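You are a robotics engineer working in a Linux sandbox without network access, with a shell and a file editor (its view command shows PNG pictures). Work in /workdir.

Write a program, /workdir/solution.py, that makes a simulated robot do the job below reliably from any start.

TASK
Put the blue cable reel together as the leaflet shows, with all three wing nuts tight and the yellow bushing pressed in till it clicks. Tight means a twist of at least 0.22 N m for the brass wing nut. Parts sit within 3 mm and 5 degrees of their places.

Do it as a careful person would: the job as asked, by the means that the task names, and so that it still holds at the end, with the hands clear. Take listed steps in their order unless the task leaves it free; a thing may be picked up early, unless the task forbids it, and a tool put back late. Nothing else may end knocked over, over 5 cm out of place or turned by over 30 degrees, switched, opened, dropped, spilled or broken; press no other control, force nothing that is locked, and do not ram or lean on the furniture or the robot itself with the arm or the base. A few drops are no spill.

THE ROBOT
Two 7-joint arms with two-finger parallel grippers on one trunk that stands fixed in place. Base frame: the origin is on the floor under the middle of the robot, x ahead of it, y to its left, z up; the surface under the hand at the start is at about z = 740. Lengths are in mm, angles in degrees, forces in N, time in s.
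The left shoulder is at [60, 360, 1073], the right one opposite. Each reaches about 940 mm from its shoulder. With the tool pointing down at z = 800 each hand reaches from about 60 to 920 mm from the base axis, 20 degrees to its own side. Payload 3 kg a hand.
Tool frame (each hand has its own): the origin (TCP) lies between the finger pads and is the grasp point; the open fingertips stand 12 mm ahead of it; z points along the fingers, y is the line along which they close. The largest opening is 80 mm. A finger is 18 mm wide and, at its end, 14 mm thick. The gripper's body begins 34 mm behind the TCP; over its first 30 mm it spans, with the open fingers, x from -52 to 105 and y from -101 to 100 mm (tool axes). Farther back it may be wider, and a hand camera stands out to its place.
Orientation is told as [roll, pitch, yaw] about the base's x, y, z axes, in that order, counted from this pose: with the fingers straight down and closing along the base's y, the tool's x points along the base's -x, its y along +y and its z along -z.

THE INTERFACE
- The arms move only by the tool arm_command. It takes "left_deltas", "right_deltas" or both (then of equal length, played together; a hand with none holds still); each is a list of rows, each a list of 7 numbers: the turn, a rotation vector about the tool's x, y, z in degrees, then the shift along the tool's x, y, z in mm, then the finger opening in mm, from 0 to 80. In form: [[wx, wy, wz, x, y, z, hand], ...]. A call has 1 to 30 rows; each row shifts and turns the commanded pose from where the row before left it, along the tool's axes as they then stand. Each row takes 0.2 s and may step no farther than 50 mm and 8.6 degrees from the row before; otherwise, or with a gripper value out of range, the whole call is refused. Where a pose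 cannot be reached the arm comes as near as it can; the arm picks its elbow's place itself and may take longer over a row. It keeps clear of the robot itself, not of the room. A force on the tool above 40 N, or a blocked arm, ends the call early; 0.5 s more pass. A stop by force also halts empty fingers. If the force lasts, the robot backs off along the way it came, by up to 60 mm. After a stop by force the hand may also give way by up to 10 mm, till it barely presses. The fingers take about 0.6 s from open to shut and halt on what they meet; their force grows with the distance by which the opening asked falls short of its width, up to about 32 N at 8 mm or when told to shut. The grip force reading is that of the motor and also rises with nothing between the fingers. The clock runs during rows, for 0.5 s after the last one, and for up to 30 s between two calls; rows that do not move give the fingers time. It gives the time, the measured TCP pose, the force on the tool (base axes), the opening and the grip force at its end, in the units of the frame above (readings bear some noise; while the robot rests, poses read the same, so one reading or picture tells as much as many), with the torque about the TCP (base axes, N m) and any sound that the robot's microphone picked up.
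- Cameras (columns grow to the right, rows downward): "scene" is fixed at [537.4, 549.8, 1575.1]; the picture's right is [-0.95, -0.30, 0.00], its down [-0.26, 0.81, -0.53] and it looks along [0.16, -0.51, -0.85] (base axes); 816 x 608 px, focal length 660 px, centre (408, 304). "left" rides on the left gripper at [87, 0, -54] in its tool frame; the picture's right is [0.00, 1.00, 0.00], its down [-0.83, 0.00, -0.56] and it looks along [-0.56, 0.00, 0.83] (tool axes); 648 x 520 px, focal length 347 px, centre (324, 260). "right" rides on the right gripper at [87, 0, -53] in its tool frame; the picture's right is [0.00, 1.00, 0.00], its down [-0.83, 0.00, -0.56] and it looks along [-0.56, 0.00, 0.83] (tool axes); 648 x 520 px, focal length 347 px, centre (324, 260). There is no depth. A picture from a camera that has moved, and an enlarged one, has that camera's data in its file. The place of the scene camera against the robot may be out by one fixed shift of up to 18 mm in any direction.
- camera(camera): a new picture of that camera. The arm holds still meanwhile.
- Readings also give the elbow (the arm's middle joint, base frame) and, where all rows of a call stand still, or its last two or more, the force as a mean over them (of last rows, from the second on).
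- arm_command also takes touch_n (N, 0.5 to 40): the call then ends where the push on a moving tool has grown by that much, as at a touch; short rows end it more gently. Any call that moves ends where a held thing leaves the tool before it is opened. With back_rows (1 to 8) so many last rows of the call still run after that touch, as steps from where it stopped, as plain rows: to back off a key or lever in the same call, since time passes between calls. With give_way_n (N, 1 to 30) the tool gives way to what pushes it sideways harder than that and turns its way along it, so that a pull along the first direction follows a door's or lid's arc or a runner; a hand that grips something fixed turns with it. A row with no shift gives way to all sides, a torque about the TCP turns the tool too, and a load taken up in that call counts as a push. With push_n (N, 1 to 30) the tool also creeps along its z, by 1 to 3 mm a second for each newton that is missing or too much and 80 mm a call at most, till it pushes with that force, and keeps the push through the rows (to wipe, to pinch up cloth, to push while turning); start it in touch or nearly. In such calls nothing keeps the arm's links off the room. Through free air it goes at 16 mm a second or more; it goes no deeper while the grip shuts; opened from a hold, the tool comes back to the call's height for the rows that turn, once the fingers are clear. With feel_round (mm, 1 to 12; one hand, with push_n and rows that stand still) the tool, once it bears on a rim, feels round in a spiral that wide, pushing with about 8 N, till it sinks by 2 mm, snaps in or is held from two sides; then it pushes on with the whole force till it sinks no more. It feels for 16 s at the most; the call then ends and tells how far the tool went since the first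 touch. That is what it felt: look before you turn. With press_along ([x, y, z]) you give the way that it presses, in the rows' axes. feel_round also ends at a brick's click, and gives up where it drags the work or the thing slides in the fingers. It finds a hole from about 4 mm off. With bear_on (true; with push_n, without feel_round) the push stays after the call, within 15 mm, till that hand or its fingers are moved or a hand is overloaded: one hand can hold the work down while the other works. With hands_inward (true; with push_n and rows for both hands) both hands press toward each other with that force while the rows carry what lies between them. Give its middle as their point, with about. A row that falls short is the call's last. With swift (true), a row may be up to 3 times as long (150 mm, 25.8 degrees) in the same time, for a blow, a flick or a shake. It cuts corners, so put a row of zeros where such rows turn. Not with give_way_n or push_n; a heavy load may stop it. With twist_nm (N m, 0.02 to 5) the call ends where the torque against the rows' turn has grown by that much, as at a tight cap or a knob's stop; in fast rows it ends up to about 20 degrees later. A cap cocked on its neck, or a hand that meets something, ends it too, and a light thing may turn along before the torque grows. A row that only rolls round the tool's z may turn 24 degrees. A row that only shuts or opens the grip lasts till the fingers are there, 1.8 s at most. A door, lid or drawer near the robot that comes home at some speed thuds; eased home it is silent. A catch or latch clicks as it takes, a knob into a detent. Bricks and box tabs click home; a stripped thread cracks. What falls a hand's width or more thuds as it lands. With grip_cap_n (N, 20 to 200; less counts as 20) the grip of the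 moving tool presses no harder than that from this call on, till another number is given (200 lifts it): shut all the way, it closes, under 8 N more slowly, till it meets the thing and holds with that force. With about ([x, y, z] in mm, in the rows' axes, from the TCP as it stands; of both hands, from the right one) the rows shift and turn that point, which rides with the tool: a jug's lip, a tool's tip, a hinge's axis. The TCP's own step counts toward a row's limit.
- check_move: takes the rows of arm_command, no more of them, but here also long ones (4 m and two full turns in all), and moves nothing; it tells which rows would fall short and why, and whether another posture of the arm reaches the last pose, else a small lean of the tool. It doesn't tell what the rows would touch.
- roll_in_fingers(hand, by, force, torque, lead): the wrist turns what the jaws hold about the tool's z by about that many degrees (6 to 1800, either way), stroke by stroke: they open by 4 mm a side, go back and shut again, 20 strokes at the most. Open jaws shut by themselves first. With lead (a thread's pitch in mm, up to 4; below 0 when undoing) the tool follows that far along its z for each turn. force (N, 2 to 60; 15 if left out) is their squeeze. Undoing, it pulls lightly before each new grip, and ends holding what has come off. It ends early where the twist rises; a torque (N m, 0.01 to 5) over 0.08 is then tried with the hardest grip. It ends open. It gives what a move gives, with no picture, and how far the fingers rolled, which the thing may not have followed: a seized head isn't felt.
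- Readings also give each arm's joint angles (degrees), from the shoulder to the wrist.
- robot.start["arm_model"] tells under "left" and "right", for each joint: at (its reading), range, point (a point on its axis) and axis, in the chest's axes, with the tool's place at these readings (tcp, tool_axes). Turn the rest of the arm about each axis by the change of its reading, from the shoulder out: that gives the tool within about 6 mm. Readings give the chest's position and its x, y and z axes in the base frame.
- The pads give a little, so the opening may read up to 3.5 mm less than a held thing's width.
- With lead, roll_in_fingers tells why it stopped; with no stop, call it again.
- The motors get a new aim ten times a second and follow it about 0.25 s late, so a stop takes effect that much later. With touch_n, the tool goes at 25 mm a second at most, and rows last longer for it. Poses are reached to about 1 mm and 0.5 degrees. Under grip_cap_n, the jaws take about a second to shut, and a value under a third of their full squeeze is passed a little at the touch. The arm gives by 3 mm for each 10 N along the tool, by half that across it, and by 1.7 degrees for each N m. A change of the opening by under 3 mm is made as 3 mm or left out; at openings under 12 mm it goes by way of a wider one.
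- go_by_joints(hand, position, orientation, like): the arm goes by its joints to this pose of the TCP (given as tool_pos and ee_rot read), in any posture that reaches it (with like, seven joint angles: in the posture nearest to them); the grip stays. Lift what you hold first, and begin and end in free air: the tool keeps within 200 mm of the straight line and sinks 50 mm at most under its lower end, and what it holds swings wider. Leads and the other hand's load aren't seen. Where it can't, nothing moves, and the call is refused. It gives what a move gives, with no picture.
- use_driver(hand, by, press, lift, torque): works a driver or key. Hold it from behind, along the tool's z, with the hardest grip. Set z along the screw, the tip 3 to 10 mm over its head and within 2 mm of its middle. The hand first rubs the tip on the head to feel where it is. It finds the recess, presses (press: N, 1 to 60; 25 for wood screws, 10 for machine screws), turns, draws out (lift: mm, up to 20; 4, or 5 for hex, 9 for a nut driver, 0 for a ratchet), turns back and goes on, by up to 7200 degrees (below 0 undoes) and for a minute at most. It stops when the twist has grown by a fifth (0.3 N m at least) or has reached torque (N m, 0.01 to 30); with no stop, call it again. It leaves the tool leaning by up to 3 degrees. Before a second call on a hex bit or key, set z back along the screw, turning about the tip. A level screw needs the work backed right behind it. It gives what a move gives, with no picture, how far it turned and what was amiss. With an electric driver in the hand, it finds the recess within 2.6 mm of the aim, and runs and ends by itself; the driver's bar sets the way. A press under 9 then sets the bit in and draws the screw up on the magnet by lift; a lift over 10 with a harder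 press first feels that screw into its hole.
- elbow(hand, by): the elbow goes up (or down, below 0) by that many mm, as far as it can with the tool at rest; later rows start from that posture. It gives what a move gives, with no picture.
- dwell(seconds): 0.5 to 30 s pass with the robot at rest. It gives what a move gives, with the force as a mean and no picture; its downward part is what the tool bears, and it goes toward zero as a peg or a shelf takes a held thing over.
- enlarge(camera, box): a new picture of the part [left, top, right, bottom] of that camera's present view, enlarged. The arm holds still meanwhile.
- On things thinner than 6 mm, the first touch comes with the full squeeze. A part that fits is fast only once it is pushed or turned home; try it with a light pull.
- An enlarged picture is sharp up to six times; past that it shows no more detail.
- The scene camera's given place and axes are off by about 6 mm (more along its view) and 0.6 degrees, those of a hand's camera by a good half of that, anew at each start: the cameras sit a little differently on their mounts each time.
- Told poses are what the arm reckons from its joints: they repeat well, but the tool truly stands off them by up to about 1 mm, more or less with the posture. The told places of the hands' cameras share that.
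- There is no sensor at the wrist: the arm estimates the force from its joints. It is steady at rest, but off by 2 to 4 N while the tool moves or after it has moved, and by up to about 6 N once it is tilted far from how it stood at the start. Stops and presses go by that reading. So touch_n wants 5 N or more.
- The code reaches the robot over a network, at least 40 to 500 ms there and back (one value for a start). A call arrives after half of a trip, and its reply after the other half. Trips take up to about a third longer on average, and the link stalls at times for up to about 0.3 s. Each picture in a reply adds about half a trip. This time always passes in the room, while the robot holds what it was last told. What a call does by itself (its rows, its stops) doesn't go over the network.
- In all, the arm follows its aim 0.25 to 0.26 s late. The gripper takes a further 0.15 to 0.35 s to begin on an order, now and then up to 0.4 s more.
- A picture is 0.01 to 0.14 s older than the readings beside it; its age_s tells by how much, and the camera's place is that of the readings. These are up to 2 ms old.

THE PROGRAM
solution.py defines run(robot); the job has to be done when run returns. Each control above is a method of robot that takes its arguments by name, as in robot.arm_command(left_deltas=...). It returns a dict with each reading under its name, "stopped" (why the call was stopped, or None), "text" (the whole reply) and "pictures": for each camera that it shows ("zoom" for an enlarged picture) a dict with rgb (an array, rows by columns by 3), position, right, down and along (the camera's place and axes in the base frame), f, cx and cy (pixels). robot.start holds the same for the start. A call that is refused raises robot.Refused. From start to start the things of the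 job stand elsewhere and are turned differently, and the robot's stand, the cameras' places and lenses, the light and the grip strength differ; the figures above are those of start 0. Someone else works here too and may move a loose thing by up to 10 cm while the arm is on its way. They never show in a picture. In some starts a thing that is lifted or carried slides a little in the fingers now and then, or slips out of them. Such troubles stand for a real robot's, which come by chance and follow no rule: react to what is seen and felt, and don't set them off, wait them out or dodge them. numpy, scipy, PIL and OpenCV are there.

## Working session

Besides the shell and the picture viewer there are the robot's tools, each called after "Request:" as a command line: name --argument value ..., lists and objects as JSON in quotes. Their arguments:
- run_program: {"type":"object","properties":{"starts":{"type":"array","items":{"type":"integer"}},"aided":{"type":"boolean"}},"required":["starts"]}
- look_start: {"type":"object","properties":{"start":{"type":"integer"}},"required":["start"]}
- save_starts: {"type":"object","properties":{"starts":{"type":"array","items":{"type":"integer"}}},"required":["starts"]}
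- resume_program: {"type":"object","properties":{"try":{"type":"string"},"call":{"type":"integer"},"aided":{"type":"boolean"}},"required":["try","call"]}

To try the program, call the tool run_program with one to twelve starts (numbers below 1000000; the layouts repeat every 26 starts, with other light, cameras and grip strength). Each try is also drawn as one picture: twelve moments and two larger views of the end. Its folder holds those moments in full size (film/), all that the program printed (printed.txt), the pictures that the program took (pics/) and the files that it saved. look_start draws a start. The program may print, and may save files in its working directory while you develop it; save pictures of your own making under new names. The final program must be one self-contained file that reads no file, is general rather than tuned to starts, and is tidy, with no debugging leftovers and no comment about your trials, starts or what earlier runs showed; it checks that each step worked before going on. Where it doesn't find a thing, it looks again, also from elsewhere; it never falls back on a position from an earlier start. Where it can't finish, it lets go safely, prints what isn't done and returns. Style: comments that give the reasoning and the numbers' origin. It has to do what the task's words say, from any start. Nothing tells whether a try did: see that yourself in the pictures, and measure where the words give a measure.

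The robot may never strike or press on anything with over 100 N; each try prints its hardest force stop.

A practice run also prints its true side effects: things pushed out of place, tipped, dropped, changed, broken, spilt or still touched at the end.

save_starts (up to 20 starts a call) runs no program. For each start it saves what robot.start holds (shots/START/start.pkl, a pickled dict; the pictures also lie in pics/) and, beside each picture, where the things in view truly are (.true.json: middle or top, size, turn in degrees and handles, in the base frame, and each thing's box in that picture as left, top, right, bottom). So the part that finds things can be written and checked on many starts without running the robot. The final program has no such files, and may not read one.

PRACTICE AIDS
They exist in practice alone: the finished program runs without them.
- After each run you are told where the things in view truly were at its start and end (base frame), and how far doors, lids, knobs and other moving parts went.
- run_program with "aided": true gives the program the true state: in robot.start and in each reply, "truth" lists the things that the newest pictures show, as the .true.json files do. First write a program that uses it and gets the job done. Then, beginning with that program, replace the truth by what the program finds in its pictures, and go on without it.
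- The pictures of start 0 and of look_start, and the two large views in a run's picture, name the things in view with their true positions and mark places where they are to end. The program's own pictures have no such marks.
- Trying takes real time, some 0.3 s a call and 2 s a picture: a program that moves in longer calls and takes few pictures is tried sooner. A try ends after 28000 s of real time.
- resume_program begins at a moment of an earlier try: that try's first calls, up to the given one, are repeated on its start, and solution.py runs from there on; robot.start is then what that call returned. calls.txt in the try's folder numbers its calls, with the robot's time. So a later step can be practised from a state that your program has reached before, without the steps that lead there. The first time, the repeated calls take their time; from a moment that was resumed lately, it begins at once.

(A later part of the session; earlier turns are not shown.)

```bash
cd /workdir; cat src/a_geometry.py src/b_parts.py
```

```text
"""Puts the blue cable reel together in the leaflet's order: axle tube, three staves, the other
three staves, upper flange, three wing nuts, bushing.

Parts are found with the hand cameras, by fitting models of their edges to the pictures. Each one
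is looked at just before it is gripped and again in the fingers, is set down by touch, and is
checked in its place. Lengths are in mm, angles in degrees, forces in N and torques in N m. Poses
are 4 x 4 matrices in the base frame.
"""
import collections
import contextlib
import functools
import itertools
import re

import cv2
import numpy as np
from numpy.linalg import inv, norm
from scipy.ndimage import binary_erosion, gaussian_filter1d, maximum_filter
from scipy.spatial.transform import Rotation

TABLE = 740.0                               # height of the work surface, as the task gives it
DECK = TABLE + 111                          # of the upper flange's plate on the closed reel, measured by touch
BRINK = 570.0                               # least x for things on the table: its edge is seen 37 mm nearer
DOWN = np.diag([-1.0, 1.0, -1.0, 1.0])      # the tool at orientation [0, 0, 0]
FINGERTIP = 13.3                            # ahead of the TCP, measured by touching the table


class Stuck(Exception):
    """A step could not be done, retries included."""


class Astray(Exception):
    """A thing is not where it was taken to be, on the table or in the fingers."""

    def __init__(self, thing):
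        super().__init__(f"the {thing.part.name} goes astray")
        self.thing = thing


# ---------------------------------------------------------------- poses

def nudge(x=0.0, y=0.0, z=0.0, rx=0.0, ry=0.0, rz=0.0):
    """The pose made of a shift and a rotation vector."""
    pose = np.eye(4)
    pose[:3, :3] = cv2.Rodrigues(np.radians([rx, ry, rz], dtype=float))[0]
    pose[:3, 3] = x, y, z
    return pose


def upright(place, z, yaw=0.0):
    return nudge(place[0], place[1], z, rz=yaw)


def about(point, angle):
    """A turn about the vertical through a point."""
    return nudge(*point) @ nudge(rz=angle) @ nudge(*-point)


def at_height(pose, z):
    return nudge(z=z - pose[2, 3]) @ pose


def apply(pose, points):
    return points @ pose[:3, :3].T + pose[:3, 3]


def unit(angle):
    """Level unit vectors at these headings."""
    angle = np.radians(angle)
    return np.stack([np.cos(angle), np.sin(angle), 0 * angle], -1)


def heading(vector):
    return np.degrees(np.arctan2(vector[1], vector[0]))


def wrap(angle, period=360.0):
    return (angle + period / 2) % period - period / 2


def turn_of(pose):
    return Rotation.from_matrix(pose[:3, :3]).as_rotvec(degrees=True)


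def tilt(pose):
    """Angle between a pose's z and the vertical, whichever way it points."""
    return np.degrees(np.arccos(min(abs(pose[2, 2]), 1.0)))


def apart(a, b):
    """Level distance between two poses."""
    return norm(a[:2, 3] - b[:2, 3])


def distinct(poses, distance):
    """The poses, less those that lie within the distance of an earlier one."""
    kept = []
    for pose in poses:
        if all(apart(pose, other) > distance for other in kept):
            kept.append(pose)
    return kept


def grid(span, step, axes=np.eye(3)[:2]):
    """Shifts on a square grid along two axes."""
    ticks = np.arange(-(span // step), span // step + 1) * step
    return np.array(list(itertools.product(ticks, ticks))) @ axes


# ---------------------------------------------------------------- the parts' shapes
# Sizes were measured in close pictures of the parts. Each part's frame has its origin in the
# middle of its foot and z up. An edge is an array with one row for each sample: point, tangent,
# outward direction, and the mix of red, green, blue and warmth that is higher inside than outside.

BLUE = np.array([-1.0, 0.0, 1.0, 0.0])
YELLOW = np.array([0.0, 0.0, 0.0, 1.0])     # brass and the bushing are warmer than wood, also in shade
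PALE = np.array([0.0, 0.0, 1.0, 0.0])       # bare steel has more blue than wood or the flanges
LIGHT = np.array([0.5, 0.5, 0.5, 0.0])
ANY = np.zeros(4)                           # for edges whose contrast depends on the background
UP = np.array([0.0, 0.0, 1.0])


def edge(points, tangents, outward, tint):
    columns = np.broadcast_arrays(np.reshape(points, (-1, 3)), tangents, outward)
    return np.hstack([*columns, np.tile(tint, (len(columns[0]), 1))])


def arc(radius, z, angles, tint, centre=0.0):
    return edge(centre + radius * unit(angles) + z * UP, unit(angles + 90), unit(angles), tint)


def line(start, end, count, outward, tint):
    start, end = np.asarray(start, float), np.asarray(end, float)
    points = start + np.outer((np.arange(count) + 0.5) / count, end - start)
    return edge(points, (end - start) / norm(end - start), outward, tint)


def rectangle(x, y, z, half_x, half_y, tint):
    """The edges of a level face, sampled every 8 mm."""
    corners = [np.array([x + a * half_x, y + b * half_y, z]) for a, b in ((1, -1), (1, 1), (-1, 1), (-1, -1), (1, -1))]
    return np.vstack([line(start, end, int(norm(end - start) / 8) + 1, outward, tint)
                      for start, end, outward in zip(corners, corners[1:], unit(around(4)))])


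def around(count):
    return np.arange(count) * 360.0 / count


def facing(eye, radius, count, centre=0.0):
    """Headings round an upright cylinder: those that face the eye, and the others."""
    angles = around(count)
    near = unit(angles) @ (eye - centre) > radius
    return angles[near], angles[~near]


def flanks(eye, radius, low, high, count, tint, centre=0.0):
    """The two outlines of an upright cylinder as the eye sees it."""
    offset = (eye - centre)[:2]
    spread = np.degrees(np.arccos(radius / max(norm(offset), radius)))
    sides = unit(heading(offset) + np.array([-spread, spread]))
    return np.vstack([line(centre + radius * side + low * UP, centre + radius * side + high * UP,
                           count, side, tint) for side in sides])


def in_ring(points, inner, outer, low, high, centre=(0.0, 0.0)):
    radius = np.hypot(points[..., 0] - centre[0], points[..., 1] - centre[1])
    return (radius >= inner) & (radius < outer) & (points[..., 2] > low) & (points[..., 2] < high)


class Rod:
    """A tie rod of the lower flange. Its last 15 mm are bright thread with a tapered tip."""
    name, radius, height, symmetry = "tie rod", 3.0, 122.0, 0

    @staticmethod
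    def edges(eye, centre=np.zeros(3)):
        towards = heading(eye - centre)
        return np.vstack([flanks(eye, 3, 112, 119, 6, PALE, centre),
                          arc(2, 122, towards + np.linspace(130, 230, 6), PALE, centre)])

    @staticmethod
    def solid(points):
        return in_ring(points, 0, 3, 0, 120)


class LowerFlange:
    """Its x points at one of the three rods; the six staves' slots lie 30 degrees off the rods."""
    name, radius, height, symmetry = "lower flange", 120.0, 122.0, 120
    crown = np.vstack([arc(120, 10, around(180), BLUE), arc(75.7, 10, around(60), -PALE)])
    rods = 54 * unit(around(3))

    @classmethod
    def edges(cls, eye):
        # The groove is dark. Its outer wall's chamfer is lit only where it faces the eye.
        angles = around(60) + 3
        steepness = (unit(angles) @ eye - 76) / eye[2]
        return np.vstack([
            arc(120, 8.2, facing(eye, 120, 72)[1], BLUE),
            arc(75.7, 14, angles[steepness < -0.25], -PALE),
            arc(77.3, 16.7, angles[steepness > 0], -PALE),
            arc(65.7, 16.7, heading(eye) + np.linspace(75, 285, 30), PALE),
            arc(7.6, 30, around(12), -BLUE),                                # the spigot's dark end
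            *[Rod.edges(eye, rod) for rod in cls.rods],
            *[arc(3, 107.3, heading(eye - rod) + np.linspace(-30, 30, 3), PALE, rod) for rod in cls.rods]])

    @classmethod
    def solid(cls, points):
        rods = np.any([Rod.solid(points - rod) for rod in cls.rods], 0)
        walls = in_ring(points, 61, 65, 0, 16) | in_ring(points, 78, 82, 0, 16)
        return rods | walls | in_ring(points, 0, 120, 0, 8) | in_ring(points, 0, 12, 0, 28)


class UpperFlange:
    """Its x points at one of the three holes."""
    name, radius, height, symmetry = "upper flange", 120.0, 31.0, 120
    crown = arc(120, 15, around(180), BLUE)

    @classmethod
    def edges(cls, eye):
        return np.vstack([
            arc(119.4, 16.5, facing(eye, 120, 90)[1], BLUE),
            arc(17, 31, around(30), -PALE),                                 # the collar's bore
            arc(22.6, 31, heading(eye) + np.linspace(-55, 55, 12), PALE),
            *[cls.hole(eye, rod) for rod in LowerFlange.rods]])

    @staticmethod
    def hole(eye, centre):
        return arc(4, 15, around(12), -PALE, centre)

    @staticmethod
    def solid(points):
        return in_ring(points, 17, 120, 8, 15) | in_ring(points, 17, 22.6, 0, 31) | in_ring(points, 64, 80, 0, 9)


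class ClosedReel(UpperFlange):
    """The upper flange in its place, where the rods' bright tips fill its holes."""

    @staticmethod
    def hole(eye, centre):
        return Rod.edges(eye, centre - 96 * UP)


class Tube:
    name, radius, height, symmetry = "axle tube", 16.0, 91.0, 0
    crown = np.vstack([arc(16, 91, around(30), PALE), arc(13, 91, around(30), -PALE)])

    @classmethod
    def edges(cls, eye):
        return np.vstack([cls.crown, flanks(eye, 16, 10, 85, 12, ANY),
                          arc(16, 0, heading(eye) + np.linspace(-60, 60, 12), ANY)])

    @staticmethod
    def solid(points):
        return in_ring(points, 13, 16, 0, 91)


class Stave:
    """A sector of the barrel. Its origin is in the middle of the wall and its x points outward."""
    name, radius, height, symmetry = "stave", 36.0, 95.0, 360
    axis = np.array([-71.5, 0.0, 0.0])
    inner, outer, half = 68.0, 75.0, 28.25
    crown = np.vstack([arc(outer, 95, np.linspace(-27, 27, 20), LIGHT, axis),
                       arc(inner, 95, np.linspace(-27, 27, 20), -LIGHT, axis)])

    @classmethod
    def edges(cls, eye):
        angles = np.linspace(-26, 26, 18)
        found = [arc(radius, z, angles[::step], ANY, cls.axis)
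                 for radius in (cls.inner, cls.outer) for z, step in ((95, 1), (0, 2))]
        for sign in (-1, 1):
            along = unit(sign * (cls.half + 90))
            a, b = (cls.axis + radius * unit(sign * cls.half) for radius in (cls.inner, cls.outer))
            found += [line(a + z * UP, b + z * UP, count, along, ANY) for z, count in ((0, 5), (95, 9))]
            found += [line(corner + 5 * UP, corner + 95 * UP, 12, along, ANY) for corner in (a, b)]
        back = flanks(eye, cls.outer, 5, 95, 12, ANY, cls.axis)
        return np.vstack([*found, back[back[:, 6] > np.cos(np.radians(cls.half))]])

    @classmethod
    def solid(cls, points):
        points = points - cls.axis
        return (in_ring(points, cls.inner, cls.outer, 0, 95)
                & (abs(points[..., 1]) < points[..., 0] * np.tan(np.radians(cls.half))))


class HeldStave(Stave):
    """In the fingers, only a stave's short end edges tell how far it has slid, so they count threefold."""

    @classmethod
    def edges(cls, eye):
        edges = Stave.edges(eye)
        ends = edges[(edges[:, 5] == 0) & (abs(edges[:, 7]) > 0.8)]
        return np.vstack([edges, ends, ends])


class Nut:
    """Its x runs along the wings."""
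    name, radius, height, symmetry = "wing nut", 17.0, 19.0, 180
    on_side = 119.0     # its tilt when it rests on the hub's rim and the wings' tips
    on_wing = 20.0      # its roll when it rests on the hub's side and one wing
    crown = np.vstack([arc(7.5, 8, around(20), YELLOW), arc(3.35, 8, around(12), -LIGHT)])
    wing = np.array([(7.5, 2.0), (11.8, 2.5), (16.9, 10.7), (17.1, 15.5), (16.1, 18.6), (10.0, 18.4),
                     (5.7, 8.0)])           # outline of a wing: distance from the axis, height

    @classmethod
    def edges(cls, eye):
        near, far = facing(eye, 7.5, 24)
        found = [arc(3.35, 8.1, around(14), -LIGHT), arc(7.5, 0, near, YELLOW), arc(7.5, 8.1, far, YELLOW),
                 flanks(eye, 7.5, 1, 7, 3, YELLOW)]
        for end, side in itertools.product((-1, 1), repeat=2):
            corners = np.array([(end * x, side * 1.7, z) for x, z in cls.wing[1:]])
            for a, b in zip(corners, corners[1:]):
                outward = end * np.cross([0, 1, 0], b - a) / norm(b - a)
                # An edge is part of the outline where just one of its two faces is seen.
                rim_seen, face_seen = outward @ (eye - a) > 0, side * (eye - a)[1] > 0
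                if rim_seen != face_seen:
                    found.append(line(a, b, int(norm(b - a) / 2) + 1,
                                      [0, side, 0] if rim_seen else outward, YELLOW))
        return np.vstack(found)

    @staticmethod
    def solid(points):
        x, y, z = np.moveaxis(abs(points), -1, 0)
        wings = (y < 1.7) & (x < 17) & (x > 2.5 + 0.41 * z) & (z > 1.6 * x - 16.4) & (z < 18.5)
        return wings & (points[..., 2] > 2) | in_ring(points, 3.35, 7.5, 0, 8.1)


class Bushing:
    name, radius, height, symmetry = "bushing", 21.0, 22.0, 0
    crown = np.vstack([arc(20.5, 21, around(40), YELLOW), arc(9, 21, around(20), -LIGHT)])

    @staticmethod
    def edges(eye):
        return np.vstack([arc(9, 22, around(24), -LIGHT), arc(20, 22, facing(eye, 20, 40)[1], YELLOW),
                          arc(15.6, 0, heading(eye) + np.linspace(-45, 45, 10), YELLOW),
                          flanks(eye, 21, 13, 20, 4, YELLOW)])

    @staticmethod
    def solid(points):
        return in_ring(points, 9, 15.6, 0, 22) | in_ring(points, 9, 21, 11.7, 21)


class Comb:
    """The stand that the staves come in; only ever an obstacle. Its x is the staves' x."""
    name, radius, height, symmetry = "comb", 138.0, 24.0, 360
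    steps = (63, 0), (-63, 0), (0, 104), (0, -104)      # from a stave to its neighbours

    @staticmethod
    def edges(eye):
        # Each stave stands between a short post and a long bar, whose tops are lighter than their sides.
        return np.vstack([rectangle(x + offset, y, 24, *halves, LIGHT) for x in (-62.5, 0, 62.5) for y in (-52, 52)
                          for offset, *halves in ((-7.5, 3, 7.5), (11, 2.7, 24))] + [rectangle(0, 0, 8, 95, 100, ANY)])

    @staticmethod
    def solid(points):
        x, y, z = points[..., 0], abs(abs(points[..., 1]) - 52), points[..., 2]
        posts = (abs(wrap(x + 7.5, 62.5)) < 3.6) & (y < 8) | (abs(wrap(x - 11, 62.5)) < 3.3) & (y < 24.5)
        return (abs(x) < 96) & (abs(points[..., 1]) < 101) & (z > 0) & (z < np.where(posts, 24, 8))


def end_for_end(part):
    """The turn after which a stave or the tube is the same as before."""
    return nudge(z=part.height, rx=180)


@functools.lru_cache(None)
def cloud(part):
    """Points that fill a part, close enough together to catch a rod; shuffled, so that any slice is a fair sample."""
    across, up = np.arange(-part.radius, part.radius + 1, 3.0), np.arange(part.height - 0.3, 0, -2.0)
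    points = np.stack(np.meshgrid(across, across, up), -1).reshape(-1, 3)
    return np.random.default_rng(0).permutation(points[part.solid(points)])


@functools.lru_cache(None)
def skin(part):
    """Points just under a part's surface, and their spacing."""
    step = max(part.radius, part.height) / 90
    across = np.arange(-part.radius - step, part.radius + 2 * step, step)
    up = np.arange(-step / 2, part.height + step, step)
    points = np.stack(np.meshgrid(across, across, up), -1)
    inside = part.solid(points)
    return points[inside & ~binary_erosion(inside)], step


def middle_of(part, pose):
    return apply(pose, UP * part.height / 2)


def lowest(part, pose):
    """The height of a part's lowest point."""
    return apply(pose, skin(part)[0])[:, 2].min()


def footprint(part, pose):
    return apply(pose, cloud(part)[:2000])[:, :2]


def outline(part, eye, count=60):
    """The edge round a part as the eye sees it, from whichever side."""
    points, step = skin(part)
    towards = eye - UP * part.height / 2
    axes = Rotation.align_vectors(towards, UP)[0].as_matrix()
    seen = (points - eye) @ axes
    cells = np.round(seen[:, :2] / seen[:, 2:] * -norm(towards) / (1.5 * step)).astype(int)
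    cells -= cells.min(0) - 2
    owner = np.full(cells.max(0)[::-1] + 3, -1)
    owner[cells[:, 1], cells[:, 0]] = np.arange(len(points))
    border = max(cv2.findContours(np.uint8(owner >= 0), cv2.RETR_EXTERNAL, cv2.CHAIN_APPROX_NONE)[0], key=len)[:, 0]
    picks = np.arange(count) * len(border) // count
    tangents = (np.roll(border, 4, 0) - np.roll(border, -4, 0))[picks] @ axes[:, :2].T
    tangents /= norm(tangents, axis=1, keepdims=True) + 1e-9
    outward = np.cross(tangents, axes[:, 2])
    return edge(points[owner[border[picks, 1], border[picks, 0]]] + step * outward, tangents, outward,
                YELLOW if part in (Nut, Bushing) else ANY)


def under_hand(opening, depth=35):
    """Points of the tool's frame on the fingers and in the body, up to that far behind the TCP."""
    layers = -np.arange(34, depth, 22)
    body = [*itertools.product(np.linspace(-32, 32, 7), np.linspace(-101, 101, 18), layers),
            *itertools.product(np.linspace(-52, 105, 14), np.linspace(-30, 30, 6), layers)]
    finger = (0, FINGERTIP), (7, FINGERTIP), (14, FINGERTIP), (22, -10), (30, -18), (38, -26)
    fingers = [(x, side * (opening / 2 + y), z) for x in (-9, 0, 9) for side in (-1, 1) for y, z in finger]
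    return np.array(body + fingers)


def in_hand(points, opening, margin=0.0):
    """Which points of the tool's frame lie in the fingers, their slanting links or the body.

    Within the bounds that the task gives, the body is seen to be a cross: a slab along y and the
    camera's bracket along x. The wrist behind it is taken to fill the bounds.
    """
    x, z = points[..., 0], points[..., 2]
    y = abs(points[..., 1]) - opening / 2
    fingers = ((abs(x) < 9 + margin) & (z < FINGERTIP + min(margin, 1)) & (y > -margin)
               & (y < 14 + margin + np.maximum(-z - 2, 0)) & (y > -z - 18 - margin))
    body = ((x > -52 - margin) & (x < 105 + margin) & (abs(points[..., 1]) < 101 + margin)
            & ((abs(x) < 32 + margin) | (abs(points[..., 1]) < 30 + margin) | (z < -100)))
    return np.where(z < -34 + margin, body, fingers)
```

```bash
cd /workdir; cat src/c_vision.py
```

```text
# ---------------------------------------------------------------- seeing

class View:
    """One picture of a hand camera, with the hand's state when it was taken."""

    def __init__(self, picture, arm):
        self.arm, self.tool, self.opening = arm, arm.pose, arm.width
        # The camera's told place strays from the tool's by up to 1.5 mm, so it is reckoned from the tool's.
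        self.told = nudge(*apply(arm.pose, arm.lens))
        axes = np.transpose([picture["right"], picture["down"], picture["along"]])
        self.told[:3, :3] = Rotation.from_matrix(axes).as_matrix()
        self.focal = picture["f"]
        self.centre = np.array([picture["cx"], picture["cy"]]) - 0.5
        rgb = np.asarray(picture["rgb"], np.float32)
        # Warmth is red against blue whatever the brightness, on about the scale of the other three.
        self.rgb = np.dstack([rgb, 150 * (rgb[..., 0] - rgb[..., 2]) / (rgb[..., 0] + rgb[..., 2] + 16)])
        self.slopes = {}

    @property
    def pose(self):
        return self.told @ self.arm.mount

    def pixels(self, points):
        """Where points of the camera's frame appear."""
        return points[..., :2] / np.maximum(points[..., 2:], 1.0) * self.focal + self.centre

    def on_plane(self, pixels, z):
        rays = np.append((pixels - self.centre) / self.focal, np.ones((len(pixels), 1)), 1) @ self.pose[:3, :3].T
        return self.pose[:3, 3] + rays * (z - self.pose[2, 3]) / np.minimum(rays[:, 2:], -1e-3)

    def project(self, to_camera, edges):
        """Pixels of edge samples, and the edges' outward normals in the picture."""
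        at, ahead, outside = (self.pixels(apply(to_camera, edges[:, :3] + 0.1 * step))
                              for step in (0, edges[:, 3:6], edges[:, 6:9]))
        normals = (ahead - at) @ [[0, 1], [-1, 0]]
        normals *= np.where(np.sum(normals * (outside - at), 1, keepdims=True) < 0, -1, 1)
        return at, normals / (norm(normals, axis=1, keepdims=True) + 1e-9)

    def inside(self, pixels, border):
        return np.all((pixels > border) & (pixels < np.array(self.rgb.shape[1::-1]) - 1 - border), -1)

    def visible_edges(self, part, pose, others=()):
        """The part's edge samples that neither it, the fingers nor the other parts hide."""
        eye = apply(inv(pose), self.pose[:3, 3])
        # Only the stave's own model holds from all sides.
        edges = part.edges(eye) if pose[2, 2] > 0.9 or issubclass(part, Stave) else outline(part, eye)
        edges = edges[self.inside(self.pixels(apply(inv(self.pose) @ pose, edges[:, :3])), 4)]
        if not len(edges):
            return edges
        sight = eye - edges[:, :3]
        length = norm(sight, axis=1)[:, None]
        # Lines of sight are sampled up to 45 mm short of the lens, where the hand's own body begins.
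        steps = np.minimum(np.r_[1.5:12:1.5, 12:length.max():4], length - 45) / length
        rays = edges[:, None, :3] + sight[:, None] * steps[..., None]
        hidden = part.solid(rays)
        in_tool = apply(inv(self.tool) @ pose, rays)
        # The pads end 5 mm behind the TCP and are 10 mm thick; the camera sees through the gap behind them.
        gap = (in_tool[..., 2] < -6) & (abs(in_tool[..., 1]) < self.opening / 2 + 9)
        hidden |= in_hand(in_tool, self.opening, 1.0) & (in_tool[..., 2] > -33) & ~gap
        for other, other_pose in others:
            hidden |= other.solid(apply(inv(other_pose) @ pose, rays))
        return edges[~hidden.any(1)]

    def sample(self, image, pixels):
        pixels = pixels.astype(np.float32)
        return cv2.remap(image, pixels[..., 0], pixels[..., 1], cv2.INTER_LINEAR, borderMode=cv2.BORDER_REPLICATE)

    def slope(self, blur):
        """Colour gradients along columns and rows, per pixel."""
        if blur not in self.slopes:
            smooth = cv2.GaussianBlur(self.rgb, (0, 0), blur)
            self.slopes[blur] = np.gradient(smooth, axis=(1, 0))
        return self.slopes[blur]

    def match(self, to_camera, edges, reach):
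        """For each sample the best edge within reach (pixels): its place, normal and strength."""
        at, normals = self.project(to_camera, edges)
        steps = np.arange(-reach - 2.5, reach + 2.6, 0.5)
        across = at[:, None] + normals[:, None] * steps[:, None]
        along = (normals @ [[0, 1], [-1, 0]])[:, None]
        profile = np.mean([self.sample(self.rgb, across + k * along) for k in (-2, -1, 0, 1, 2)], 0)
        strength = contrast(2 * gaussian_filter1d(profile, 1.6, axis=1, order=1), edges[:, None, 9:])[:, 4:-4]
        before, middle, after = strength[:, :-2], strength[:, 1:-1], strength[:, 2:]
        peaks = np.where((middle >= before) & (middle > after), np.maximum(middle, 0), 0)
        best = np.arange(len(at)), np.argmax(np.sqrt(peaks) / (1 + (steps[5:-5] / reach) ** 2), 1)
        a, b, c = before[best], middle[best], after[best]
        offset = steps[5:-5][best[1]] + np.clip(0.25 * (a - c) / np.minimum(a - 2 * b + c, -1e-6), -0.5, 0.5)
        return at + normals * offset[:, None], normals, peaks[best]


FAINT = 1.5     # grey levels per pixel: about the steepest slope that grain and wood figure make


def contrast(slopes, tints):
    """How well outward colour slopes suit the edges' tints."""
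    return np.where(tints.any(-1), -np.sum(slopes * tints, -1), norm(slopes[..., :3], axis=-1))


def search(part, view, seeds, shifts, others=()):
    """Of all seed poses moved by all shifts, the one whose edges lie best on the picture's."""
    camera = inv(view.pose)
    best, best_score = seeds[0], -np.inf
    # The blur is matched to the grid's pitch, so that no edge falls between two tries.
    pitch = norm(shifts[1] - shifts[0]) * view.focal / norm(middle_of(part, camera @ seeds[0]))
    blur = float(np.clip(round(pitch) / 2, 1, 5))
    by_column, by_row = view.slope(blur)
    for seed in seeds:
        edges = view.visible_edges(part, seed, others)
        if len(edges) < 8:
            continue
        normals = view.project(camera @ seed, edges)[1]
        pixels = view.pixels(apply(camera @ seed, edges[:, :3]) + (shifts @ camera[:3, :3].T)[:, None])
        right, down = view.sample(by_column, pixels), view.sample(by_row, pixels)
        across = right * normals[:, :1] + down * normals[:, 1:]
        # A slope along the edge speaks against it.
        along = norm((right * normals[:, 1:] - down * normals[:, :1])[..., :3], axis=-1)
        strength = contrast(across, edges[:, 9:]) - np.where(edges[:, 9:].any(1), 0, along)
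        scores = np.mean(strength / (abs(strength) + along + 4 * FAINT / blur), 1)
        if scores.max() > best_score:
            best, best_score = nudge(*shifts[scores.argmax()]) @ seed, scores.max()
    return best


def solve(views, edge_sets, to_camera, sigma):
    """Robust least squares: the parameters that lay the edges on the pictures.

    to_camera(parameters, i) is the part's pose in the camera of view i, and sigma tells how far
    each parameter may be from zero. Also returns the share of samples that met an edge.
    """
    sigma = np.maximum(sigma, 1e-3)
    values = np.zeros(len(sigma))
    used = [i for i, edges in enumerate(edge_sets) if len(edges)]
    if sum(map(len, edge_sets)) < 8:
        return values, 0.0
    for reach in (14, 10, 8, 6, 4, 3, 2, 2) if views[0].arm.doubt > 1 else (6, 4, 3, 2, 2):
        matches = {i: views[i].match(to_camera(values, i), edge_sets[i], reach) for i in used}
        strength = np.concatenate([matches[i][2] for i in used])

        def misses(trial):
            return np.concatenate([np.sum((views[i].pixels(apply(to_camera(trial, i), edge_sets[i][:, :3]))
                                           - matches[i][0]) * matches[i][1], 1) for i in used])

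        start = misses(values)
        jacobian = np.transpose([(misses(values + 0.01 * axis) - start) / 0.01 for axis in np.eye(len(sigma))])
        step = np.zeros(len(sigma))
        for _ in range(8):
            weights = strength / (strength + 2 * FAINT) / (1 + ((start + jacobian @ step) * 3 / reach) ** 2) ** 2
            step = -np.linalg.solve(jacobian.T @ (jacobian * weights[:, None]) + np.diag(sigma ** -2.0),
                                    jacobian.T @ (weights * start) + values / sigma ** 2)
        values = values + step
    return values, np.mean((abs(misses(values)) < 1.2) & (strength > 2 * FAINT))


def fit(part, view, pose, sigma, others=(), frame=None):
    """Refines a pose. sigma: its freedom along and about the axes of frame (the part's own if none)."""
    frame = pose if frame is None else frame
    camera, local = inv(view.pose) @ frame, inv(frame) @ pose
    values, share = solve([view], [view.visible_edges(part, pose, others)],
                          lambda trial, _: camera @ nudge(*trial) @ local, sigma)
    return frame @ nudge(*values) @ local, share


def calibrate(views, pose):
    """Finds the error of the camera's mount from views of the lower flange from several sides.

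    The task gives that error as about 3 mm and 0.3 degrees, and the arm's own as up to 1 mm.
    """
    arm = views[0].arm
    sigma = [5, 5, 10] + [4.5, 4.5, 4.5, 0.4, 0.4, 0.4] + [0.2, 0.2, 0.2] * len(views)
    cameras = [inv(view.told) for view in views]

    def to_camera(values, i):
        return (inv(arm.mount @ nudge(*values[3:9])) @ cameras[i] @ nudge(*values[9 + 3 * i:12 + 3 * i])
                @ pose @ nudge(*values[:2], rz=values[2]))

    edge_sets = [view.visible_edges(LowerFlange, pose) for view in views]
    values, share = solve(views, edge_sets, to_camera, sigma)
    arm.mount, arm.doubt = arm.mount @ nudge(*values[3:9]), 0.3
    return pose @ nudge(*values[:2], rz=values[2]), share


REGION = np.array([(450, -560), (980, 560)])    # the part of the table that the hands can reach
SIGHT = 325.0       # level distance beyond which a nut's wings are less than 3 pixels thick


def plan_view(view, z):
    """The picture laid on a level plane, in cells of 1 mm: their places and colours, and which are seen."""
    xs, ys = np.meshgrid(*(np.arange(*ends, dtype=float) for ends in REGION.T), indexing="ij")
    plane = np.stack([xs, ys, np.full_like(xs, z)], -1)
    pixels = view.pixels(apply(inv(view.pose), plane))
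    return plane, view.sample(view.rgb, pixels), view.inside(pixels, 3)


def summits(scores, size, least, count):
    """The cells of the highest peaks that are more than size apart."""
    peaks = np.argwhere((scores == maximum_filter(scores, size)) & (scores > least))
    return sorted(map(tuple, peaks), key=lambda cell: -scores[cell])[:count]


def scan(part, view, floor, count):
    """The likeliest places of an upright part: its crown is slid over a plan view at its height."""
    plane, plan, seen = plan_view(view, floor + part.crown[0, 2])
    plan = cv2.GaussianBlur(plan, (0, 0), 1.2)
    tints = np.unique(part.crown[:, 9:], axis=0)
    fields = [np.array(np.gradient(plan @ tint), np.float32) for tint in tints]
    fields = [-field / (norm(field, axis=0) + 4 * FAINT) * seen for field in fields]
    half = int(part.radius) + 2
    best, best_yaw = np.full(seen.shape, -np.inf), np.zeros(seen.shape)
    for yaw in around(45) if part is Stave else [0]:
        scores = []
        for field, tint in zip(fields, tints):
            samples = part.crown[(part.crown[:, 9:] == tint).all(1)]
            cells = np.round(apply(nudge(rz=yaw), samples[:, :3])[:, :2]).astype(int) + half
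            kernel = np.zeros((2 * half + 1, 2 * half + 1, 3), np.float32)
            np.add.at(kernel, tuple(cells.T), apply(nudge(rz=yaw), samples[:, 6:9]) / len(samples))
            scores.append(sum(cv2.filter2D(field[k], -1, kernel[..., k], borderType=cv2.BORDER_CONSTANT)
                              for k in (0, 1)))
        # Each of the crown's edges has to be there: one strong edge alone is easily found elsewhere.
        score = np.min(scores, 0)
        best_yaw[score > best] = yaw
        best = np.maximum(best, score)
    return [upright(plane[cell], floor, best_yaw[cell]) for cell in summits(best, half, 0.08, count)]


def yellow_spots(part, view, floor, count):
    """The likeliest places of a nut or the bushing, in any attitude: small patches warmer than the table."""
    plane, plan, seen = plan_view(view, floor + 0.7 * part.height)
    warmth = plan[..., 3] * seen * (norm(plane[..., :2] - view.pose[:2, 3], axis=2) < SIGHT)
    # Brass may glare almost white on top, so that only its slopes are warm; the blur joins them up.
    excess = np.clip(warmth - np.median(warmth[warmth > 10]) - 10, 0, 40)
    near, far = (cv2.GaussianBlur(excess, (0, 0), blur * part.radius) for blur in (0.3, 0.9))
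    spots = []
    # On this scale brass measures 5 to 18, and the staves' shade mostly less than 4.
    for cell in summits(near - far, int(2 * part.radius), 4, count):
        weights = excess * (norm(plane - plane[cell], axis=2) < 1.4 * part.radius)
        spots.append(upright(np.average(plane, (0, 1), weights[..., None] * np.ones(3)), floor))
    return spots


def locate(part, view, guess, span, spread=180, others=()):
    """Finds a standing part within span of a guess and spread of its yaw: its pose and fit."""
    spread, step, doubt = min(spread, part.symmetry / 2), 8 if part is Nut else 3, view.arm.doubt
    seeds = [guess @ nudge(rz=yaw) for yaw in np.arange(-(spread // step), spread // step + 1) * step]
    sigma = 5, 5, doubt, doubt / 10, doubt / 10, 10 if part.symmetry else 0
    pose, share = max((fit(part, view, start, sigma, others) for start in
                       (guess, search(part, view, seeds, grid(span, max(span / 12, 0.8)), others))),
                      key=lambda result: result[1])
    return upright(pose[:3, 3], guess[2, 3], heading(pose[:3, 0])), share


def locate_held(part, view, pose):
    """Finds a part in the fingers, where it may have slid by 10 mm or swung by 16 degrees: its pose and fit."""
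    part, tool, spin = HeldStave if part is Stave else part, view.tool, 2 if part.symmetry else 0
    kept = fit(part, view, pose, (0.5, 0.3, 0.5, 0.3, 0.7, spin), frame=tool)
    sight = (tool - view.pose)[:3, 3] / norm((tool - view.pose)[:3, 3])
    starts = [kept[0]]
    # A stave that slides along its curve also turns about the fingers, and its end may go behind the pads.
    slides = itertools.product(((0, 16), (8, 4)), (0, -3, 3, -7, 7)) if part is HeldStave else [((0, 16), 0)]
    for (depth, most), turn in slides:
        seeds = [tool @ nudge(z=depth, ry=swing, rz=turn) @ inv(tool) @ pose for swing in range(-most, most + 1, 2)]
        rough = search(part, view, seeds, grid(10 - depth // 2, 1, tool[:3, [0, 2]].T))
        # A shift along the line of sight shows least, so the fit is started from several places on it.
        starts += [nudge(*shift * sight) @ rough for shift in (0, -3, 3, -6, 6)]
    expected = max(len(view.visible_edges(part, pose)), 1)

    def merit(result):
        """The share of edges met; those that a pose hides behind the pads count as missed."""
        return result[1] * min(len(view.visible_edges(part, result[0])) / expected, 1)

    slid = max((fit(part, view, start, (3, 0.7, 3, 0.7, 3, spin), frame=tool) for start in starts), key=merit)
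    # Of a nut so little shows that only a much better fit counts as a slide.
    return slid if merit(slid) > merit(kept) + (0.25 if part is Nut else 0.06) else kept


# ---------------------------------------------------------------- finding a part that has fallen

@functools.lru_cache(None)
def outlines(part):
    """The part's outline from all round, for eyes 12 degrees apart in elevation and heading."""
    rings = [UP * part.height / 2 + 300 * (np.cos(rise) * unit(around(30)) + np.sin(rise) * UP)
             for rise in np.radians(np.arange(-84, 85, 12))]
    return np.array([[outline(part, eye, 36)[:, :6] for eye in ring] for ring in rings], np.float32)


def grain(view, part, known, blur):
    """Which way the picture's edges run, as the cosine and sine of twice their normal's angle.

    Unlike gradients, these can be blurred without the two sides of a thin line cancelling. Other
    parts of the same kind are blanked out.
    """
    by_column, by_row = (slope[..., 3:] if part in (Nut, Bushing) else slope[..., :3] for slope in view.slope(1.0))
    field = np.dstack([np.sum(by_column ** 2 - by_row ** 2, -1), np.sum(2 * by_column * by_row, -1)])
    field /= np.sum(by_column ** 2 + by_row ** 2, -1, keepdims=True) + (3 * FAINT) ** 2
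    for pose in known:
        pixels = view.pixels(apply(inv(view.pose) @ pose, outline(part, apply(inv(pose), view.pose[:3, 3]))[:, :3]))
        cv2.polylines(field, [np.int32(np.clip(pixels, -1e4, 1e4))], True, (0, 0), 7)
    return cv2.GaussianBlur(field, (0, 0), blur) * np.hypot(1, blur / 1.5)


def rate(part, poses, views, fields):
    """For each of many poses, how well the part's outline lies on the edges of the pictures."""
    total = 0
    for view, field in zip(views, fields):
        to_camera = np.float32(inv(view.pose) @ poses)
        eye = -np.einsum("nij,ni->nj", to_camera[:, :3, :3], to_camera[:, :3, 3]) - UP * part.height / 2
        rise = np.degrees(np.arcsin(eye[:, 2] / norm(eye, axis=1)))
        edges = outlines(part)[np.clip(rise / 12 + 7.5, 0, 14).astype(int), np.round(heading(eye.T) / 12).astype(int)]
        turned = edges.reshape(len(poses), -1, 3) @ to_camera[:, :3, :3].transpose(0, 2, 1)
        points, tangents = turned[:, ::2] + to_camera[:, None, :3, 3], turned[:, 1::2]
        pixels = view.pixels(points)
        u, v = (tangents[..., k] * points[..., 2] - tangents[..., 2] * points[..., k] for k in (0, 1))
        found = view.sample(field, pixels) * view.inside(pixels, 1)[..., None]
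        agreement = (found[..., 0] * (v * v - u * u) - found[..., 1] * 2 * u * v) / (u * u + v * v + 1e-6)
        total += np.minimum(agreement, 0.8).mean(1)
    return total


def hunt(part, views, places, spread, known, last):
    """The likeliest poses of a part that rests within spread of one of the places, or about as it last did.

    Many poses are drawn at random; the better ones are shaken and kept where that improves them,
    on ever sharper pictures.
    """
    random, middle, count = np.random.default_rng(len(views)), nudge(z=part.height / 2), 30000
    hull = cloud(part)[:300] - middle[:3, 3]

    def turns(vectors):
        poses = np.tile(np.eye(4), (len(vectors), 1, 1))
        poses[:, :3, :3] = Rotation.from_rotvec(vectors, degrees=True).as_matrix()
        return poses

    def draw():
        # Most stand or lie nearly flat, on their front or back; the others are turned anyhow.
        yaws = random.uniform(0, 360, (count, 1)) * UP
        tips = random.choice([0, 90, 90, -90, -90, 180], (count, 1)) * (0, 1, 0)
        poses = turns(yaws) @ turns(tips + random.normal(size=(count, 3)) * random.choice([5, 12, 50], (count, 1)))
        poses[:, :3, 3] = places[random.integers(len(places), size=count)]
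        poses[:, :2, 3] += random.uniform(-spread, spread, (count, 2))
        poses[:, 2, 3] -= (poses[:, 2, :3] @ hull.T).min(1)
        return poses @ inv(middle)

    def shaken(poses, size):
        shakes = turns(random.normal(size=(len(poses), 3)) * size * 110 / (part.radius + part.height))
        shakes[:, :3, 3] = random.normal(size=(len(poses), 3)) * size * 0.7
        return poses @ middle @ shakes @ inv(middle)

    fields = [grain(view, part, known, 6) for view in views]
    batches = [draw() for _ in range(1 + int(len(places) * spread ** 2 / 2500))] + [shaken(np.array([last] * 200), 8)]
    poses, scores = np.vstack(batches), np.concatenate([rate(part, batch, views, fields) for batch in batches])
    for blur, keep in ((6, 6000), (5, 2500), (3.5, 1200), (2.5, 500), (1.5, 250)):
        poses = poses[np.argsort(-scores)[:keep]]
        fields = [grain(view, part, known, blur) for view in views]
        scores = rate(part, poses, views, fields)
        for _ in range(40 - 5 * int(blur)):
            trials = shaken(poses, blur * random.uniform(0.1, 1, (keep, 1)))
            trial_scores = rate(part, trials, views, fields)
            poses[trial_scores > scores] = trials[trial_scores > scores]
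            scores = np.maximum(scores, trial_scores)
    best = []
    for pose in poses[np.argsort(-scores)]:
        if len(best) < 5 and not any(alike(part, pose, other) for other in best):
            best.append(pose)
    return best


def alike(part, a, b, slack=8):
    """Whether two poses of a part fill about the same room."""
    step = nudge(z=-part.height / 2) @ inv(a) @ b @ nudge(z=part.height / 2)
    along = abs(step[2, 2]) if part in (Stave, Tube) else step[2, 2]
    across = {Stave: step[0, 0], Nut: abs(step[0, 0])}.get(part, 1)
    return norm(step[:3, 3]) < slack and min(along, across) > 0.93


def settled(part, pose):
    """The plainest way to tell a fitted pose: top end up, and quite upright if nearly so."""
    if part in (Stave, Tube) and pose[2, 2] < 0:
        pose = pose @ end_for_end(part)
    if not part.symmetry:
        pose = pose @ nudge(rz=heading(pose[2, :2]))        # y level
    pose = nudge(z=max(TABLE - lowest(part, pose), 0)) @ pose
    floors = np.array([TABLE, TABLE + 8, DECK])             # the second is the comb's and the lower flange's
    floor = floors[np.argmin(abs(floors - pose[2, 3]))]
    # A small part's tilt is seen less well, and it cannot rest a little askew on a plain floor.
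    if pose[2, 2] > np.cos(np.radians(12 if part.height < 25 else 1.5)) and abs(floor - pose[2, 3]) < 3:
        return upright(middle_of(part, pose), floor, heading(pose[:3, 0]))
    if part is Nut:
        low = lowest(part, pose)
        floor = floors[np.argmin(abs(floors - low))]
        ways = (Nut.on_side, 0), (90, Nut.on_wing), (90, -Nut.on_wing)
        for (tip, roll), sign in itertools.product(ways, (-1, 1)):
            attitude = nudge(rx=sign * tip) @ nudge(rz=roll)
            turn = pose @ inv(attitude)
            # Within 14 degrees of a way in which it can lie.
            if abs(floor - low) < 3 and turn[2, 2] > 0.97:
                lying = nudge(rz=heading(turn[:3, 0])) @ attitude
                middle = middle_of(part, pose) - middle_of(part, lying)
                return nudge(*middle[:2], floor - lowest(part, lying)) @ lying
    return pose


def fit_all(part, views, pose, others):
    """Refines a pose in all six ways from several pictures. Returns it and the share of edges met."""
    middle, sigma = nudge(z=part.height / 2), (3, 3, 3, 5, 5, 5 if part.symmetry else 0)
    for _ in range(2):
        cameras = [inv(view.pose) @ pose @ middle for view in views]
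        values, share = solve(views, [view.visible_edges(part, pose, others) for view in views],
                              lambda trial, i: cameras[i] @ nudge(*trial) @ inv(middle), sigma)
        pose = pose @ middle @ nudge(*values) @ inv(middle)
    return pose, share


def is_confirmed(part, views, pose, others):
    """Whether two pictures each show 30 samples of the part's edges, which is half of a small part's outline.

    What one picture alone shows may be a drawing on the leaflet, or a like part further off.
    """
    met = [fit(part, view, pose, np.zeros(6), others)[1] * len(view.visible_edges(part, pose, others))
           for view in views]
    return sorted(met)[-2] >= 30
```

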